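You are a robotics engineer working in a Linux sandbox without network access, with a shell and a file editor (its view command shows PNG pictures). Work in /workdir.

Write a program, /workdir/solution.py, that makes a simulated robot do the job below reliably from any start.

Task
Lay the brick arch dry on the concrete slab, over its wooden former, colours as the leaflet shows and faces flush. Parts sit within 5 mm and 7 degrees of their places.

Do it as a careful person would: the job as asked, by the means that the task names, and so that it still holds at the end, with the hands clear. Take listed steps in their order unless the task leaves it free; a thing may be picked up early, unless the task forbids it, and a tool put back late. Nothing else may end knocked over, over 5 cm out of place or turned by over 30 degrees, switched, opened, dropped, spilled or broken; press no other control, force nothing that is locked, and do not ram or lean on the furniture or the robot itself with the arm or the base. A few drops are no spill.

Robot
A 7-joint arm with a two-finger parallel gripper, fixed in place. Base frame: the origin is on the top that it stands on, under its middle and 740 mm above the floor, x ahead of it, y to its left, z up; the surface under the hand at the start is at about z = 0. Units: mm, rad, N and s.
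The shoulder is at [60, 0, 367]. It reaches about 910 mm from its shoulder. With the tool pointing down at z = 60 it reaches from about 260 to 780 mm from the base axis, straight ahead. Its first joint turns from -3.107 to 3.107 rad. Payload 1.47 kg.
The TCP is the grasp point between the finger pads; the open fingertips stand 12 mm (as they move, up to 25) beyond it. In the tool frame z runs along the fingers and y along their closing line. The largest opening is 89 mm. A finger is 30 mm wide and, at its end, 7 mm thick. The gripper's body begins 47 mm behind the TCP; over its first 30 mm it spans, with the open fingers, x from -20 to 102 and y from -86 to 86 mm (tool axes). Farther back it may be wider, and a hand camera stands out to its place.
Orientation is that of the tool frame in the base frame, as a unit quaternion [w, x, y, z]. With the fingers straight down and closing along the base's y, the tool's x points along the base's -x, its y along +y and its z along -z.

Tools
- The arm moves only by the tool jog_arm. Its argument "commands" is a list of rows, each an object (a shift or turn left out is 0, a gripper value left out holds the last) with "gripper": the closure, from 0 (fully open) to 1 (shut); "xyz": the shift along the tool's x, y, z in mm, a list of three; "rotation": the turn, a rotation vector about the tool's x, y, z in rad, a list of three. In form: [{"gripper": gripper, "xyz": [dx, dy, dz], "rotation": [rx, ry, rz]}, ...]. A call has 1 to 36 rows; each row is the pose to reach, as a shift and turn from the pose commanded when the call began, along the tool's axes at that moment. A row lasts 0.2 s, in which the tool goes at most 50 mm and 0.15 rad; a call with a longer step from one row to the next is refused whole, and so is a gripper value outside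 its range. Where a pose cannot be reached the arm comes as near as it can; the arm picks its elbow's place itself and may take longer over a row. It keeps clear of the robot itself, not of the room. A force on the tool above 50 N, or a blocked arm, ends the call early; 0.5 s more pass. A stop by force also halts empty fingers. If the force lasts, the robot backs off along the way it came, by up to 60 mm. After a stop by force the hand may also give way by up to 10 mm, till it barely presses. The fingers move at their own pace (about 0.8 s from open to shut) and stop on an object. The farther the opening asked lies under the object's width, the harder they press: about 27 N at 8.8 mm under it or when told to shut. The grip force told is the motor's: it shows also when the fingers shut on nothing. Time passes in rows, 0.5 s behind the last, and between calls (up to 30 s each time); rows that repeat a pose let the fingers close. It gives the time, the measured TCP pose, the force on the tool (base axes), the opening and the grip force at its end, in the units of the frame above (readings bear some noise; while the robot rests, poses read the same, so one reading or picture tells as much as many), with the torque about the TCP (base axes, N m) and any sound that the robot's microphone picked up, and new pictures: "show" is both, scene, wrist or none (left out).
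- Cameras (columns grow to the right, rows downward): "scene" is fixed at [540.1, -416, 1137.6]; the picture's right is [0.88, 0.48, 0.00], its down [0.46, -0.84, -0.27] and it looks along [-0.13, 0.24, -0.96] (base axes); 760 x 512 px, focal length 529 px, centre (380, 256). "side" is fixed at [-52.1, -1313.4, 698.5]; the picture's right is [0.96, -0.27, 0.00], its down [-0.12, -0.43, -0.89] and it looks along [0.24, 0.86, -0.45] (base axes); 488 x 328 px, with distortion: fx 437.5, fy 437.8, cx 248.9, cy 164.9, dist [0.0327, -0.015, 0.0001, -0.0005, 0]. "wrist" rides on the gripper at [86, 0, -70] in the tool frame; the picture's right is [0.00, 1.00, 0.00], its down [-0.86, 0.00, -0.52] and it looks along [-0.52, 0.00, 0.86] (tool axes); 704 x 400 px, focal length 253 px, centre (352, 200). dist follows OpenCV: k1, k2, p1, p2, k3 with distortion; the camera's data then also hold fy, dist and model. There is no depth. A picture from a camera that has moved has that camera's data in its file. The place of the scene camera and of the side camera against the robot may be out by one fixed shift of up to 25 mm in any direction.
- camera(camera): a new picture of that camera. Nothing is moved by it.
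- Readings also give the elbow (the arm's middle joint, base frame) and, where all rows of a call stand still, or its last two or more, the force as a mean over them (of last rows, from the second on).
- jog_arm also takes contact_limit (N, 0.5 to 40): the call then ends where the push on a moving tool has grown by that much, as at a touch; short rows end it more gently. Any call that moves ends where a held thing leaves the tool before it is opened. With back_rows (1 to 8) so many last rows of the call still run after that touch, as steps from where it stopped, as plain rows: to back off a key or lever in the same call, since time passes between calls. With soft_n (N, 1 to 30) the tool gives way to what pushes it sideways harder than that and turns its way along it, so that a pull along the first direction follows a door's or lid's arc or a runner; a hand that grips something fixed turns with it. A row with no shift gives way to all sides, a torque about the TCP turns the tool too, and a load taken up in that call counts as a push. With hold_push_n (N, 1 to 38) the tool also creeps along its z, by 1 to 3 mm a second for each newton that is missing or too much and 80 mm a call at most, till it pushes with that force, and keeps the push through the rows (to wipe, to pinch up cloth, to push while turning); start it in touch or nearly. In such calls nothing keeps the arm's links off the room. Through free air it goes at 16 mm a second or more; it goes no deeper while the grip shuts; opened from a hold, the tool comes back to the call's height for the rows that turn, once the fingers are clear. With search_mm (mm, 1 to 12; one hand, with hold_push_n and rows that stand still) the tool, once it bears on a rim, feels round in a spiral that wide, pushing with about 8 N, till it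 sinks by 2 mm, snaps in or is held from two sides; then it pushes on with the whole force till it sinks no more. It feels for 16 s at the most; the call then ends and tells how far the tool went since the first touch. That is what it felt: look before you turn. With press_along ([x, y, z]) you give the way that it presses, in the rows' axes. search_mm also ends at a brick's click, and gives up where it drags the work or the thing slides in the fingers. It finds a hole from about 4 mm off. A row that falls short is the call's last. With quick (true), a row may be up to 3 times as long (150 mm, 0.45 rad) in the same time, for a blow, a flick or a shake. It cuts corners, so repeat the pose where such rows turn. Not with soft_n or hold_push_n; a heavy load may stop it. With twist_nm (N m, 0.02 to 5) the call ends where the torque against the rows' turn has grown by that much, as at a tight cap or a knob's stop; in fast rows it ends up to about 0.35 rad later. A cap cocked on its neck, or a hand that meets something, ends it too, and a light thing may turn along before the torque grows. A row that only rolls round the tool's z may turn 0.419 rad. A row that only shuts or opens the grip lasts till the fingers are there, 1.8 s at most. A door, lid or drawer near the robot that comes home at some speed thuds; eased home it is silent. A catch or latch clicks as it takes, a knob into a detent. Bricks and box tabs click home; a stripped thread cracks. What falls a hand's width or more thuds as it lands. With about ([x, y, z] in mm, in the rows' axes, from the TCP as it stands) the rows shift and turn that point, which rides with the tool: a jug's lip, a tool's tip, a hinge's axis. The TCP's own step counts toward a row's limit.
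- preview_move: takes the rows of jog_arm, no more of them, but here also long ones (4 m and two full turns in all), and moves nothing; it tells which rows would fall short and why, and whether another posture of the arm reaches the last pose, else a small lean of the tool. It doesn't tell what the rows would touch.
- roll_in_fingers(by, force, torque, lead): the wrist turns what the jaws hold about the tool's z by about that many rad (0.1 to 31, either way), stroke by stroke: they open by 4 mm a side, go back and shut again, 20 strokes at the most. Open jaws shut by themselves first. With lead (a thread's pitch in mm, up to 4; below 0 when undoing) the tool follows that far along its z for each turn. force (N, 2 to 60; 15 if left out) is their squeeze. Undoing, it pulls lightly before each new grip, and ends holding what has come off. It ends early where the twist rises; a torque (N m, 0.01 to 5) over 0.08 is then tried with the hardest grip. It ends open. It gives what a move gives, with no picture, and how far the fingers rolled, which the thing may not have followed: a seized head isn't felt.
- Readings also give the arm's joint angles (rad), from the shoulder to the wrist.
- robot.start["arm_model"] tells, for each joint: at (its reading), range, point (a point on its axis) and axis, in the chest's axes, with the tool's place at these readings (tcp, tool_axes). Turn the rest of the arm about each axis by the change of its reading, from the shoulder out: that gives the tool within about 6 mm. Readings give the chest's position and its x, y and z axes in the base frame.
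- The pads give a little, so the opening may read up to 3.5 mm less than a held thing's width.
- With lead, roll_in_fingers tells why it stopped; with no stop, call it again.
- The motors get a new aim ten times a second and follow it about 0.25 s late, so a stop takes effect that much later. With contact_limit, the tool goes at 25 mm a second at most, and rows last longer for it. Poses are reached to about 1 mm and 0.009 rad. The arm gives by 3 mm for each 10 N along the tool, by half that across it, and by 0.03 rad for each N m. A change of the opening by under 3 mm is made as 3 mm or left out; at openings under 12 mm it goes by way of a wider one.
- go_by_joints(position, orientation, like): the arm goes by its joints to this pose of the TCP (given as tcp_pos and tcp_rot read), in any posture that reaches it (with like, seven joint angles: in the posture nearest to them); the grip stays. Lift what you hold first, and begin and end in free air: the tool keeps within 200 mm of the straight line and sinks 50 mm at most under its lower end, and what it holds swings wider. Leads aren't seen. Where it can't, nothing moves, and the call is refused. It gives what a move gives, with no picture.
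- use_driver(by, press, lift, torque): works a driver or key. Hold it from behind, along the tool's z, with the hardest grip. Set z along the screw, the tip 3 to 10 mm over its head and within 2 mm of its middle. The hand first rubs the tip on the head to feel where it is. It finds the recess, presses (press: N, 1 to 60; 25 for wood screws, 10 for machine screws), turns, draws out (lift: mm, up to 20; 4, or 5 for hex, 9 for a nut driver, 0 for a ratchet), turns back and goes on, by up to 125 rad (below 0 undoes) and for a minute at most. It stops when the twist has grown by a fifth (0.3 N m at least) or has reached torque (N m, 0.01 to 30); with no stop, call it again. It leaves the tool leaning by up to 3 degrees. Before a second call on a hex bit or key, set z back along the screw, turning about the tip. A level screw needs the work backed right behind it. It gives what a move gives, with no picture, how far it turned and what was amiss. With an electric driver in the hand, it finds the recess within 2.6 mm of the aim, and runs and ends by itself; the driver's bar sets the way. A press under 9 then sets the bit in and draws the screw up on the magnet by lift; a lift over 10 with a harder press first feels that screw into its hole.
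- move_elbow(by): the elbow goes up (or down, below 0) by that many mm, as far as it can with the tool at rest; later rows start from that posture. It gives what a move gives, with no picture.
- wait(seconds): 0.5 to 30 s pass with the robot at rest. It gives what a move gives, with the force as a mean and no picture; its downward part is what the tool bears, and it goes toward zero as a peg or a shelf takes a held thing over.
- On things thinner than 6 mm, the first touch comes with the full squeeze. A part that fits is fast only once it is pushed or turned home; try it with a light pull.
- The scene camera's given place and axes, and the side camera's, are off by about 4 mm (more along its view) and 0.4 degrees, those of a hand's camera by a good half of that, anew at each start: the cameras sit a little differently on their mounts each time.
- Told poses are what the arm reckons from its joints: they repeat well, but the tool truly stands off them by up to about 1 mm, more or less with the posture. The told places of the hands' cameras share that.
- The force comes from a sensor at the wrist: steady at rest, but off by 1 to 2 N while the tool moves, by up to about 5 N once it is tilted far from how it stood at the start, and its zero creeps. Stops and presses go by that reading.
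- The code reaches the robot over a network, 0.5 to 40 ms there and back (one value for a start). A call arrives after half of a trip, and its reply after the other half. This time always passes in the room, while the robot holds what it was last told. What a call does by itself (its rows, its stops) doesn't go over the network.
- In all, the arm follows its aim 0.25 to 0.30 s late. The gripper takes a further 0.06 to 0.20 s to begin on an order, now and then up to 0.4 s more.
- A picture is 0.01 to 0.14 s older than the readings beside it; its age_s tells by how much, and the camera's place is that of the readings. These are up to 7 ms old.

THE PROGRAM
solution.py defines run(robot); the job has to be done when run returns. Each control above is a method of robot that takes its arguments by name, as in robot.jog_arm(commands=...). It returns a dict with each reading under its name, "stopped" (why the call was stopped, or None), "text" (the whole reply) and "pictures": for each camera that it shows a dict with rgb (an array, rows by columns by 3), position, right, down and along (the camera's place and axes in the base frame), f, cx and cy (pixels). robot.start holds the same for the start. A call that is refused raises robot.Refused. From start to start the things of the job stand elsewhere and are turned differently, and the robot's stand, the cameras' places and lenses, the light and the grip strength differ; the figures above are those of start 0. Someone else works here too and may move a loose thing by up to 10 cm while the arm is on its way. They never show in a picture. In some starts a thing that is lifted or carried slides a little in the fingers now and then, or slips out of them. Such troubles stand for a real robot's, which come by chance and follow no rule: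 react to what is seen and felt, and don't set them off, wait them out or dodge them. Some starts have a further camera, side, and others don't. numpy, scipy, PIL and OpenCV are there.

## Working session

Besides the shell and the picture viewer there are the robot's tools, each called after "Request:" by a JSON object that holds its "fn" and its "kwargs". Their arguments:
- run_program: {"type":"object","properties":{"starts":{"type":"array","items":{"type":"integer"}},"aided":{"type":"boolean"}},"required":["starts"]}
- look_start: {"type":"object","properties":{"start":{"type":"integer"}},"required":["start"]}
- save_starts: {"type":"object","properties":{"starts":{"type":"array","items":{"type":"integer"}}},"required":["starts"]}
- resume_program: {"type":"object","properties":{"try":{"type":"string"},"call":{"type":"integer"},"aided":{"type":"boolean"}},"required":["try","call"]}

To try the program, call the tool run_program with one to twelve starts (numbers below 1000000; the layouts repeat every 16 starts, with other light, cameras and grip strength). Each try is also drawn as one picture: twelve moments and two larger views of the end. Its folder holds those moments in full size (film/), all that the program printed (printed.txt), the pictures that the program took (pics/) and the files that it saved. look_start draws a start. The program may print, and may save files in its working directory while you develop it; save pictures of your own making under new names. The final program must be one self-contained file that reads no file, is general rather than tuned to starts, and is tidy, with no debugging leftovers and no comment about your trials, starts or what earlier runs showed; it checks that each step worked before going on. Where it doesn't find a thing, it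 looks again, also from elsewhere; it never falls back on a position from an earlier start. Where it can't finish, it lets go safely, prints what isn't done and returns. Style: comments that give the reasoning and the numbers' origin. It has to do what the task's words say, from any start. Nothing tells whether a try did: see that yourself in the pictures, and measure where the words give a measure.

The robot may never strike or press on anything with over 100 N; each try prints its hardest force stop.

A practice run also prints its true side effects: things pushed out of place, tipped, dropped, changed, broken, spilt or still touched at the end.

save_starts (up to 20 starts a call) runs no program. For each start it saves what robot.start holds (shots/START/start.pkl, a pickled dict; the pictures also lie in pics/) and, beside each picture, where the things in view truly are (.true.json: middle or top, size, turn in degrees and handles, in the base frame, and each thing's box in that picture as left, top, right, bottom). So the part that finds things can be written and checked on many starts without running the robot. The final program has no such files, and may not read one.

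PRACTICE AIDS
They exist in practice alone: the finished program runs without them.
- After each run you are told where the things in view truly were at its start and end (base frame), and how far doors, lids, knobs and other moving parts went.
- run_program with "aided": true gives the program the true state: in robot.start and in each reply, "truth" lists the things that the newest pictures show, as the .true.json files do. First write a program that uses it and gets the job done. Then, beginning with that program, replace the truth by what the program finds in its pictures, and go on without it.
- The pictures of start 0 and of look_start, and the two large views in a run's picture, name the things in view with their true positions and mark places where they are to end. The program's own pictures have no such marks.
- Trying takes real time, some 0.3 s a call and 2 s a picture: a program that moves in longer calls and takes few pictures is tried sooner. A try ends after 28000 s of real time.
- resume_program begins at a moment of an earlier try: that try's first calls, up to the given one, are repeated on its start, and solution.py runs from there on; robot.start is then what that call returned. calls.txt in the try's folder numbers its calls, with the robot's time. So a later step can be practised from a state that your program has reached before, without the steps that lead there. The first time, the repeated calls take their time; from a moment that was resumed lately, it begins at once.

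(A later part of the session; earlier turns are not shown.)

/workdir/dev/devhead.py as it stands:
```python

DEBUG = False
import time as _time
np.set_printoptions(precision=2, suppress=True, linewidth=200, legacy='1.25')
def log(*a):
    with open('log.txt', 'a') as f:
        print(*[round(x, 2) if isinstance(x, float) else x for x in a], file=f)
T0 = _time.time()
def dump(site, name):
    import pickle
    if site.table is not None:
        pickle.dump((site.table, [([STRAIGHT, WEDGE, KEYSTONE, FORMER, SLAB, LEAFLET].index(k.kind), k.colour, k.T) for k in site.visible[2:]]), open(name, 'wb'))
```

```bash
cd /workdir/dev; grep -v "^    jog" ../runs/018_start500/log.txt | head -48 | cut -c1-170; echo; grep -v "^    jog" ../runs/018_start509/log.txt | head -42 | cut -c1-170
```

```text
start 2728.91
slab [435.3    2.64  21.54] [-0.   -0.    0.78] mount [-0.64  1.33  5.3 ] [-5.3  -2.35 -1.74] 17 leaflet [495.2  434.63  50.65] 0.98
found 16 missing
MOVE 0 wooden former [ 221.52 -209.77   56.63] -> [435.29   2.66 124.54] cost 2.0 w 44.0 lean 70 0 real 2860.84
  refit wooden former [ 221.46 -209.49   56.04] moved [-0.05  0.28 -0.59] 0.16 match 0.95 False
  held [-3.24  0.1   1.57] [ 0.02 20.77 -0.05] match 0.59
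  held [-0.74 -0.05 -0.66] [ 0.03 -0.07  0.  ] match 0.54
  slid? [0.45 0.14] match 0.52 0.52
  drift [ 0.   -0.04 -0.05] [-0.    0.01 -0.02] 0.59
  at [-1.    0.07 20.74] 0.18 F [-0.7 -0.2  0.3]
  slid? [0.63 0.19] match 0.47 0.35
  at [-3.84  0.72 20.93] 0.13 F [0.1 0.  0.3]
  slid? [1.08 0.2 ] match 0.48 0.24
  at [ 2.19  0.12 21.28] 0.48 F [ 0.2 -0.1  0.3]
  slid? [1.89 0.13] match 0.48 -0.17
  at [-7.13  0.34 21.24] 0.22 F [0.3 0.1 0.6]
  slid? [1.02 3.25] match 0.55 -0.19
  outcome slid
  held [-0.57  0.13  0.04] [-0.14 -0.06 -0.03] match 0.55
  slid? [0.2  0.14] match 0.51 0.53
  drift [ 0.    0.24 -0.05] [0.   0.01 0.09] 0.66
  at [-1.39  0.23 20.67] 0.52 F [-1.3 -0.2  1.1]
  slid? [0.84 0.15] match 0.51 0.15
  at [-3.99  0.13 20.37] 0.32 F [-0.1  0.4  0.6]
  slid? [0.64 2.64] match 0.56 -0.06
  outcome slid
  held [-0.29 -0.08  0.11] [ 0.03 -0.03  0.03] match 0.41
  cannot put False True 40
  held [-0.29 -0.05  0.11] [ 0.02 -0.03  0.02] match 0.41
  held [-0.03 -0.28 -0.13] [ 0.21 -1.16  0.14] match 0.66
  set down 17.64 [ 0.3 -0.1 -3.3] True
  outcome seated
  refit wooden former [  34.27 -444.08  115.6 ] moved [ 9.58 -7.26 -5.04] 4.54 match 0.27 False
found 15 missing wooden former
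  LAID []
found 16 missing
MOVE 0 red straight brick [758.55  69.31  15.13] -> [598.9  338.39  15.  ] cost 0.85 w 68.0 lean 0 0 real 2987.67
  refit red straight brick [757.28  69.28  15.08] moved [-1.27 -0.04 -0.05] 0.16 match 0.97 True
  held [-1.51  0.13 -0.16] [0.03 0.25 0.11] match 0.98
  set down 0.44 [-0.5  0.   0.4] True
  outcome seated
  refit red straight brick [599.31 338.03  14.98] moved [-0.28 -1.14 -0.46] 0.26 match 0.97 True
  LAID []
MOVE 0 wooden former [  52.84 -468.77  103.65] -> [435.29   2.66 124.54] cost 0.4 w 44.0 lean 0 0 real 3017.65
  refit wooden former [  53.59 -468.84  103.52] moved [ 0.76 -0.07 -0.13] 0.1 match 0.93 True
  held [ 0.65  0.36 -1.08] [ 0.09 -0.01  0.04] match 0.6
  slid? [0.05 0.05] match 0.6 0.6
  drift [-0.12  0.13 -0.14] [-0.    0.03  0.12] 0.88

start 2739.86
slab [435.05   2.67  20.59] [ 0.    0.   -2.36] mount [-0.67 -1.7  -3.16] [3.04 3.04 0.19] 17 leaflet [469.67 373.16  50.49] 0.93
found 16 missing
MOVE 0 beige wedge brick [ 209.32 -116.71   20.82] -> [ 209.   -351.     20.93] cost 0.84 w 66.0 lean 14 14 real 2872.9
  refit beige wedge brick [ 209.31 -116.41   20.53] moved [-0.01  0.3  -0.28] 0.18 match 0.75 True
  INJECT swing [ 208.5  -351.53  133.92]
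  DROPPED [ 208.6  -351.53  133.82]
found 16 missing
MOVE 0 wooden former [ 389.3  -157.36  102.92] -> [435.02   2.57 123.59] cost 0.11 w 44.0 lean 0 0 real 2925.86
  refit wooden former [ 389.94 -156.56  102.92] moved [0.63 0.8  0.  ] 0.03 match 0.95 True
  held [0.82 0.04 0.39] [ 0.1  -0.    0.05] match 0.51
  slid? [1.47 0.43] match 0.62 0.46
  drift [ 0.34 -0.24 -0.08] [ 0.01  0.14 -0.09] 0.89
  slid? [1.43 0.72] match 0.6 0.52
  drift [ 0.33 -0.7   0.28] [1.09 0.21 1.36] 0.69
  at [-0.14 -0.14  0.54] 0.23 F [-0.8 -0.6  2.7]
  outcome seated
  refit wooden former [435.42   2.64 124.9 ] moved [ 0.4  -0.12  0.77] 0.01 match 0.71 False
  drift [-0.14  0.11 -0.06] [ 0.03 -0.08 -0.84] 0.94
  LAID [(0, array([-0.18,  0.13,  1.36]), 0.2)]
MOVE 1 red straight brick [ 513.75 -157.56   14.87] -> [349.92 -82.34  35.48] cost 1.1 w 50.0 lean 20 20 real 2959.78
  refit red straight brick [ 513.49 -158.05   14.62] moved [-0.26 -0.49 -0.24] 0.08 match 0.91 True
  MISHAP stopped in row 5: the force on the tool changed by as much as was asked; the commanded pose now lies on the row's line, as far along as the tool got
  gone red straight brick [ 513.49 -158.05   14.62] [0.95 0.   0.   0.  ]
found 15 missing red straight brick
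found 16 missing
MOVE 1 red straight brick [  99.85 -417.94   14.96] -> [349.92 -82.34  35.48] cost 1.25 w 50.0 lean 20 20 real 2993.49
  refit red straight brick [  99.72 -417.62   14.65] moved [-0.12  0.31 -0.31] 0.11 match 0.96 True
  held [-0.83 -0.58  0.71] [0.12 0.27 0.03] match 0.96
  slid? [0.18 0.15] match 0.96 0.96
  drift [ 0.66 -0.21  0.05] [ 0.02  0.49 -0.14] 0.89
  slid? [0.26 0.08] match 0.96 0.96
  drift [ 0.17 -0.26  0.24] [0.09 0.39 0.  ] 0.83
  at [-0.26 -0.31  1.6 ] 0.14 F [-0.3  0.5 -0.3]
  outcome seated
  refit red straight brick [349.23 -82.27  35.89] moved [-0.65 -0.33 -1.19] 0.5 match 0.96 False
  drift [ 0.42 -0.43 -0.11] [ 0.31  0.31 -0.26] 0.91
  LAID [(1, array([ 0.01, -0.07,  0.55]), 0.6)]
MOVE 2 beige wedge brick [504.03 209.33  35.92] -> [634.   274.    36.09] cost 0.1 w 50.0 lean 0 0 real 3030.37
  refit beige wedge brick [503.83 209.06  35.78] moved [-0.21 -0.27 -0.14] 0.03 match 0.52 True
found 15 missing beige wedge brick
found 16 missing
```

```bash
cd /workdir; ls; wc -l src/*.py solution.py; cat build.sh; ls runs | tail -30
```

```text
__pycache__
build.sh
dev
pics
runs
shots
solution.py
src
start0
truth.py
v
   113 src/p0_head.py
    67 src/p1_arm.py
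   208 src/p2_parts.py
   517 src/p3_vision.py
   120 src/p4_motion.py
   384 src/p5_plan.py
   375 src/p6_site.py
   357 src/p7_work.py
  2153 solution.py
  4294 total
#!/bin/bash
# build.sh [final] [extra files]: concatenates the parts into solution.py
cd /workdir
if [ "$1" = final ]; then cat src/p*.py | grep -v '#DEV' > solution.py
else cat src/p0_head.py dev/devhead.py $(ls src/p*.py | tail -n +2) "$@" > solution.py; fi
python3 -m py_compile solution.py && wc -l solution.py
015_start214
015_start217
016_start301
016_start302
016_start303
016_start304
016_start305
016_start306
016_start307
016_start309
017_start400
017_start402
017_start403
017_start404
017_start405
017_start407
017_start408
017_start411
017_start412
017_start413
017_start414
017_start415
018_start498
018_start499
018_start500
018_start503
018_start504
018_start507
018_start509
018_start510
```

```bash
cd /workdir; cat src/p0_head.py src/p1_arm.py src/p2_parts.py
```

```text
"""Lay a dry brick arch on the slab, over its wooden former.

Units are mm, rad and N. A pose is a 4 x 4 matrix, in the base frame unless said otherwise.
"""
import contextlib
import copy
import functools
import itertools

import cv2
import numpy as np
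from scipy.spatial import ConvexHull
from scipy.spatial.transform import Rotation

DEG = np.pi / 180
X, Y, Z = np.eye(3)


# ---------------------------------------------------------------------------------------------
# Poses and solids
# ---------------------------------------------------------------------------------------------

def pose(position=(0, 0, 0), turn=(0, 0, 0)):
    """The pose with this origin and this rotation vector."""
    T = np.eye(4)
    T[:3, :3] = cv2.Rodrigues(np.array(turn, float))[0]
    T[:3, 3] = position
    return T


def frame(origin, x, y, z):
    """The pose with these axes, which rounding may have left a little out of square."""
    left, _, right = np.linalg.svd(np.column_stack([x, y, z]))
    T = np.eye(4)
    T[:3, :3], T[:3, 3] = left @ right, origin
    return T


def inverse(T):
    back = np.eye(4)
    back[:3, :3], back[:3, 3] = T[:3, :3].T, -T[:3, 3] @ T[:3, :3]
    return back


def place(T, points):
    return np.asarray(points, float) @ T[:3, :3].T + T[:3, 3]


def shifted(T, shift):
    """T moved along the base's axes."""
    return pose(shift) @ T


def turn_of(T):
    return Rotation.from_matrix(T[:3, :3]).as_rotvec()


def apart(A, B):
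    """Distance and angle between two poses."""
    cosine = (np.sum(A[:3, :3] * B[:3, :3]) - 1) / 2
    return np.linalg.norm(A[:3, 3] - B[:3, 3]), np.arccos(np.clip(cosine, -1, 1))


def unit(v):
    return v / (np.linalg.norm(v, axis=-1, keepdims=True) + 1e-12)


class Prism:
    """A convex outline in x and z, drawn out along y from y0 to y1."""

    def __init__(self, outline, y0, y1):
        outline = np.array(outline, float)
        self.outline = outline = outline[ConvexHull(outline).vertices]
        n = len(outline)
        self.corners = np.array([(x, y, z) for y in (y0, y1) for x, z in outline])
        step = unit(np.roll(outline, -1, 0) - outline)
        self.normals = np.vstack([np.c_[step[:, 1], np.zeros(n), -step[:, 0]], -Y, Y])
        self.offsets = (self.corners @ self.normals.T).max(0)
        # Each edge: its two corners, then its two faces.
        self.edges = np.array([edge for i in range(n) for edge in (
            (i, (i + 1) % n, i, n), (n + (i + 1) % n, n + i, i, n + 1),
            (n + i, i, i, (i - 1) % n))])
        self.middle = self.corners.mean(0)
        self.radius = np.linalg.norm(self.corners - self.middle, axis=1).max()

    def distance(self, points):
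        """Distance from the nearest face's plane: below 0 inside, never above the true one."""
        return (points @ self.normals.T - self.offsets).max(-1)

    def hides(self, eye, points, grow):
        """Which points lie behind this solid, grown by so many mm, as seen from the eye."""
        room = self.offsets + grow - self.normals @ eye
        rate = (points - eye) @ self.normals.T
        at = room / np.where(abs(rate) < 1e-9, 1e-9, rate)
        enter = np.where(rate < -1e-9, at, 0).max(1)
        leave = np.where(rate >= -1e-9, at, 1).min(1)
        return np.maximum(enter, 0) < np.minimum(leave, 1)

    def skin(self, spacing):
        """Points on all faces, edges and corners."""
        def line(a, b):
            return np.linspace(a, b, int(np.ceil(np.linalg.norm(b - a) / spacing)) + 1)
        y0, y1 = self.corners[[0, -1], 1]
        rim = np.vstack([line(a, b)[:-1]
                         for a, b in zip(self.outline, np.roll(self.outline, -1, 0))])
        grid = np.array(list(itertools.product(*map(line, rim.min(0), rim.max(0)))))
        grid = grid[(grid @ self.normals[:-2, ::2].T - self.offsets[:-2]).max(1) < -1]
        return np.array([(x, y, z) for y in line(y0, y1) for x, z in rim]
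                        + [(x, y, z) for y in (y0, y1) for x, z in grid])


def box(x0, x1, y0, y1, z0, z1):
    return Prism([(x0, z0), (x1, z0), (x1, z1), (x0, z1)], y0, y1)


# ---------------------------------------------------------------------------------------------
# The arm and the hand
# ---------------------------------------------------------------------------------------------

# The links follow from robot.start["arm_model"] with all joints turned back to zero.
SHOULDER = np.array([60.0, 0.0, 367.0])
UPPER_ARM = np.array([52.5, 0.0, 293.0])
FOREARM = np.array([-77.5, 0.0, 342.5])
WRIST_OFFSET, WRIST_TO_TCP = 76.0, 246.8
# Well inside the told ranges; joint 4 also keeps the arm from being quite stretched.
JOINT_LOW = np.array([-2.9, -1.9, -2.9, 0.7, -1.8, -1.5, -2.95])
JOINT_HIGH = np.array([2.9, 1.9, 2.9, 3.08, 1.8, 2.9, 2.95])
# The wrist camera's told place and axes in the tool frame.
MOUNT = frame([85.7, 0.0, -70.4], Y, [-0.8558, 0, -0.5173], [-0.5173, 0, 0.8558])
FULL_OPENING = 88.9


def links(q):
    """The tool's pose, and the places of the elbow and the wrist, at these joint angles."""
    T = pose(SHOULDER, Z * q[0]) @ pose(turn=Y * q[1]) @ pose(turn=Z * q[2])
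    elbow = T @ pose(UPPER_ARM, Y * q[3])
    wrist = elbow @ pose(FOREARM, Z * q[4]) @ pose(turn=Y * q[5])
    tool = wrist @ pose([-WRIST_OFFSET, 0, WRIST_TO_TCP], Z * (q[6] + np.pi))
    return tool, elbow[:3, 3], wrist[:3, 3]


def joints_for(tool):
    """The joint angles for a tool pose with the elbow upright (joint 3 at 0); None if none fit.

    Each angle of joint 7 fixes the wrist's place, and with it the whole arm. The right angle is
    the one at which joint 6's axis stands square to the forearm.
    """
    x, y, z = tool[:3, :3].T
    upper, fore = np.linalg.norm(UPPER_ARM), np.linalg.norm(FOREARM)
    upper_lean, fore_lean = (np.arctan2(v[0], v[2]) for v in (UPPER_ARM, FOREARM))
    q7 = np.linspace(JOINT_LOW[6], JOINT_HIGH[6], 90)
    c, s = np.cos(q7)[:, None], np.sin(q7)[:, None]
    back, axis6 = s * y - c * x, -s * x - c * y
    wrist = tool[:3, 3] - WRIST_TO_TCP * z + WRIST_OFFSET * back - SHOULDER
    q1, out = np.arctan2(wrist[:, 1], wrist[:, 0]), np.hypot(wrist[:, 0], wrist[:, 1])
    bend = np.arccos(np.clip(((wrist ** 2).sum(1) - upper ** 2 - fore ** 2) / (2 * upper * fore),
                             -1, 1))
    q2 = (np.arctan2(out, wrist[:, 2]) - upper_lean
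          - np.arctan2(fore * np.sin(bend), upper + fore * np.cos(bend)))
    q4 = bend + upper_lean - fore_lean
    axis4 = np.c_[-np.sin(q1), np.cos(q1), 0 * q1]
    axis5 = np.sin(q2 + q4)[:, None] * np.cross(axis4, Z) + np.cos(q2 + q4)[:, None] * Z
    q5 = np.arctan2((np.cross(axis4, axis6) * axis5).sum(1), (axis4 * axis6).sum(1))
    q6 = np.arctan2(-(axis5 * back).sum(1), axis5 @ z)
    q, skew = np.c_[q1, q2, 0 * q1, q4, q5, q6, q7], (axis5 * axis6).sum(1)
    fits = ((q >= JOINT_LOW) & (q <= JOINT_HIGH)).all(1)
    k = np.flatnonzero(fits[:-1] & fits[1:] & (skew[:-1] * skew[1:] <= 0))
    found = q[k] + (q[k + 1] - q[k]) * (skew[k] / (skew[k] - skew[k + 1] + 1e-12))[:, None]
    return min(found, key=lambda joints: abs(joints[4]), default=None)


def hand_down(position, heading, lean=0.0):
    """Fingers down, the camera's side toward heading, the tips swung that way by lean."""
    return pose(position, Z * heading) @ pose(turn=X * np.pi) @ pose(turn=Y * lean)


def aimed_at(point, distance, heading, lean):
    """The tool pose from which the wrist camera looks at the point."""
    tool = hand_down([0, 0, 0], heading, lean)
    return shifted(tool, point - place(tool @ MOUNT, Z * distance))


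# ---------------------------------------------------------------------------------------------
# The parts and the arch
# ---------------------------------------------------------------------------------------------

TABLE, GREY, BEIGE, RED, UNSEEN = range(5)
COLOUR_NAMES = {GREY: "grey", BEIGE: "beige", RED: "red"}


class Kind:
    """A shape, with the ways it may rest and the half turns that leave it the same.

    The solids are what pictures are matched with; bulk only hides things and is in the way.
    Leanings are further ways to be found lying, in which it is never set down. Each hold is a
    solid, a point in it and the axis along which the fingers may close there.
    """

    def __init__(self, name, solids, downs=(), half_turns=(Z,), bulk=(), lines=(), centre=None,
                 holds=None, leanings=()):
        self.name, self.solids, self.lines = name, solids, lines
        self.holds = holds or [(solids[0], solids[0].middle, axis) for axis in (X, Y, Z)]
        self.body = [*solids, *bulk]
        self.corners = np.vstack([s.corners for s in solids])
        self.centre = solids[0].middle if centre is None else np.array(centre, float)
        self.radius = np.linalg.norm(self.corners - self.centre, axis=1).max()
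        self.extent = max(np.linalg.norm(s.corners - self.centre, axis=1).max() for s in self.body)
        self.symmetries = [np.eye(4)] + [pose(turn=axis * np.pi) for axis in half_turns]
        self.stances = [self.resting_on(unit(np.array(down, float))) for down in downs]
        self.leanings = [self.resting_on(unit(np.array(down, float))) for down in leanings]

    def skin(self):
        return np.vstack([solid.skin(10) for solid in self.solids])

    def resting_on(self, down):
        """The pose with that direction downward, on z = 0, with the centre over the origin."""
        axis = np.cross(down, -Z)
        T = pose(turn=(unit(axis) if axis.any() else Y) * np.arccos(-down[2]))
        return shifted(T, -np.r_[place(T, self.centre)[:2], place(T, self.corners)[:, 2].min()])


class Thing:
    def __init__(self, kind, colour, T):
        self.kind, self.colour, self.T = kind, colour, T

    def __str__(self):
        return self.kind.name if self.kind is FORMER else (
            f"{COLOUR_NAMES[self.colour]} {self.kind.name}")

    @property
    def centre(self):
        return place(self.T, self.kind.centre)

    def at(self, T):
        return Thing(self.kind, self.colour, T)

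    def distance(self, points):
        local = place(inverse(self.T), points)
        return np.min([s.distance(local) for s in self.kind.body], 0)

    def hides(self, eye, points, grow):
        back = inverse(self.T)
        eye, points = place(back, eye), place(back, points)
        return np.any([s.hides(eye, points, grow) for s in self.kind.body], 0)

    def settled(self, floor=0.0):
        """The thing in the nearest of its stances, on a floor of that height."""
        stance = max((stance @ S for S in self.kind.symmetries for stance in self.kind.stances),
                     key=lambda stance: stance[2, :3] @ self.T[2, :3])
        yaw = (self.T[:3, :3] @ stance[:3, :3].T)[:2, :2]
        heading = np.arctan2(yaw[1, 0] - yaw[0, 1], np.trace(yaw))
        return self.at(pose([*self.centre[:2], floor], Z * heading) @ stance)

    def error_to(self, goal):
        """How far it is off the goal, in mm and rad, whichever way round it lies."""
        turn = min(apart(self.T @ S, goal)[1] for S in self.kind.symmetries)
        return np.array([np.linalg.norm(self.centre - place(goal, self.kind.centre)), turn])


# Sizes of the kit, measured in pictures. Nine wedges of 20 degrees make a half ring, 85 mm in
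# radius to their inner faces, on two piers of three straight bricks.
HALF_WEDGE = 10 * DEG
INNER_RADIUS, WEDGE_LENGTH, KEY_LENGTH, COURSE, DEPTH = 85.0, 66.0, 84.0, 30.0, 50.0
SPRINGING = 3 * COURSE
PIER_MIDDLE = 120.3
SLAB_THICKNESS = 20.0


def wedge_kind(name, length):
    """A wedge: z runs from its narrow end to its wide one, y through the arch."""
    narrow, wide = np.tan(HALF_WEDGE) * (INNER_RADIUS + np.array([0, length])) - 0.1
    outline = [(side * x, z * length / 2) for side in (1, -1) for x, z in ((narrow, -1), (wide, 1))]
    flank = (np.cos(HALF_WEDGE), 0, -np.sin(HALF_WEDGE))
    return Kind(name, [Prism(outline, -DEPTH / 2, DEPTH / 2)], downs=[-Z, flank, Z, Y],
                centre=(0, 0, length / 6 * (wide - narrow) / (wide + narrow)))


def former_kind():
    """A half disc of nine facets on two legs; the origin is between the feet."""
    angles = 2 * HALF_WEDGE * np.arange(10)
    disc = Prism(np.c_[86.0 * np.cos(angles), SPRINGING + 86.0 * np.sin(angles)], -22, 22)
    legs = [box(x - 15, x + 15, -22, 22, 0, SPRINGING) for x in (-54, 54)]
    facets = [np.array([np.cos(a), 0, np.sin(a)]) for a in angles[1:] - HALF_WEDGE]
    holds = [(disc, SPRINGING * Z + 58 * facet, Y) for facet in facets]
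    holds += [(leg, (leg.middle[0], 0, z), X) for leg in legs for z in (45, 60)]
    # It may have fallen on something, with its crown or its feet raised, or rolled on to a facet.
    fallen = [(0, np.sin(a * DEG), -np.cos(a * DEG)) for a in (58, 73, 106)] + facets[:5]
    return Kind("wooden former", [disc, *legs], downs=[-Z, Y], leanings=fallen,
                centre=(0, 0, 103), holds=holds)


def slab_kind():
    """The origin is the middle of the top, on which a line is drawn round each pier's place."""
    lines = []
    for side in (1, -1):
        c = [(side * (PIER_MIDDLE + x), y, 0) for x, y in
             ((-34.6, -25.5), (34.6, -25.5), (34.6, 25.5), (-34.6, 25.5))]
        lines += zip(c, c[1:] + c[:1])
    sockets = [box(x - 20, x + 20, -27, 27, 0, 17) for x in (-54, 54)]
    lugs = box(-204, 204, -13, 13, -SLAB_THICKNESS, -11)
    return Kind("slab", [box(-180, 180, -60, 60, -SLAB_THICKNESS, 0)], downs=[-Z],
                bulk=[*sockets, lugs], lines=np.array(lines))


def leaflet_kind():
    """A board of 420 by 300 mm that leans back by 30 degrees, toward +x, on a ribbed foot."""
    board = Prism([(0, 5.6), (152.7, 263.8), (155.3, 262.3), (2.6, 4.1)], -210, 210)
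    foot = Prism([(0, 0), (150, 255), (195, 0)], -210, 210)
    kind = Kind("leaflet", [board], half_turns=(), bulk=[foot], centre=(30, 0, 50))
    kind.stances = [pose([-30, 0, 0])]
    return kind


STRAIGHT = Kind("straight brick", [box(-34, 34, -DEPTH / 2, DEPTH / 2, -COURSE / 2, COURSE / 2)],
                downs=[-Z, Y, X], half_turns=(X, Y, Z))
WEDGE = wedge_kind("wedge brick", WEDGE_LENGTH)
KEYSTONE = wedge_kind("keystone", KEY_LENGTH)
FORMER, SLAB, LEAFLET = former_kind(), slab_kind(), leaflet_kind()
SLAB_WITH_FORMER = Kind("slab", SLAB.solids + FORMER.solids, bulk=SLAB.body[1:], lines=SLAB.lines)
PART_KINDS = [STRAIGHT, WEDGE, KEYSTONE, FORMER]
SORTS = [(BEIGE, [FORMER]), (RED, [STRAIGHT, WEDGE]), (BEIGE, [STRAIGHT, WEDGE]), (GREY, [KEYSTONE])]

# The robot's own plate with its turntable, the flange and its plugs; its column and its mast.
STAND = Thing(Kind("stand", [box(-138, 138, -131, 216, 66, 101)], bulk=[
    box(-125, 125, -52, 52, 0, 66), box(-52, 52, -125, 125, 0, 66), box(-90, 90, -90, 90, 0, 66),
    box(-5, 125, -65, 65, 101, 112), box(-40, 10, -30, 30, 101, 150)]), GREY, np.eye(4))
COLUMN = Thing(Kind("column", [box(8, 112, -52, 52, 112, 430), box(-130, -66, 128, 192, 101, 1200)]),
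               GREY, np.eye(4))

# The leaflet's steps 3 to 9, two bricks each, from the slab upward.
COURSE_COLOURS = [RED, BEIGE, RED, BEIGE, RED, BEIGE, RED]


# The task allows 5 mm and 7 degrees; the rest is left for the camera's error.
GOOD_FIT = np.array([3.8, 5.5 * DEG])


class Seat(Thing):
    """Where a part is to end, and the way by which it leaves there without rubbing."""

    def __init__(self, kind, colour, T, way_out):
        super().__init__(kind, colour, T)
        self.way_out = unit(np.array(way_out, float))

    def suits(self, part):
        return part.kind is self.kind and part.colour == self.colour


def arch_seats(slab):
    """The seats in the leaflet's order: the former, both sides course by course, the keystone."""
    def ring(angle, length):
        return pose(Z * SPRINGING, Y * (np.pi / 2 - angle)) @ pose(Z * (INNER_RADIUS + length / 2))

    seats = [Seat(FORMER, BEIGE, slab, Z)]
    for course, colour in enumerate(COURSE_COLOURS):
        for half in (slab, slab @ pose(turn=Z * np.pi)):
            if course < 3:      # slightly from outside, past the former's widest point
                T = half @ pose([PIER_MIDDLE, 0, COURSE * (course + 0.5)])
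                seats.append(Seat(STRAIGHT, colour, T, T[:3, :3] @ (0.3, 0, 1)))
            else:               # between the former and the brick below
                T = half @ ring((2 * course - 5) * HALF_WEDGE, WEDGE_LENGTH)
                seats.append(Seat(WEDGE, colour, T, T[:3, :3] @ (-1, 0, 0.8)))
    return seats + [Seat(KEYSTONE, GREY, slab @ ring(np.pi / 2, KEY_LENGTH), Z)]


def hand_at(tool, opening):
    """The gripper as a thing, from the told measures and from pictures of it.

    First come the two fingers and their links, which are 55 mm long, so that the tips advance as
    they close; then the body, the camera on its bracket, and the block across from the camera.
    """
    half, tip = opening / 2, fingertip(opening)
    blade = np.array([(0, 0), (7, 0), (15, -10), (16, -50), (0, -50)]) + (half, tip)
    link = [*np.array([(2, -41), (15, -41)]) + (half, tip), (54 + 0.72 * half, -44),
            (54 + 0.72 * half, -62), (52, -90), (14, -90), (14, -74)]
    solids = [Prism(np.array(outline) * [side, 1], -width, width)
              for outline, width in ((blade, 15), (link, 19)) for side in (1, -1)]
    solids += [box(-53, 53, -23, 23, -80, -45), box(-53, 53, -36, 36, -150, -80),
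               box(-15, 15, -108, -72, -100, -58), box(-8, 8, -90, -36, -126, -88),
               box(-15, 15, 36, 57, -118, -81)]
    # Prisms are drawn out along y, so this frame's x is the closing line.
    return Thing(Kind("hand", solids), GREY, tool @ pose(turn=Z * np.pi / 2))


def fingertip(opening):
    """How far the fingertips stand beyond the TCP: 12 mm when open, 25 mm at most."""
    return np.sqrt(55.0 ** 2 - (35.5 - (FULL_OPENING - opening) / 2) ** 2) - 30.0
```

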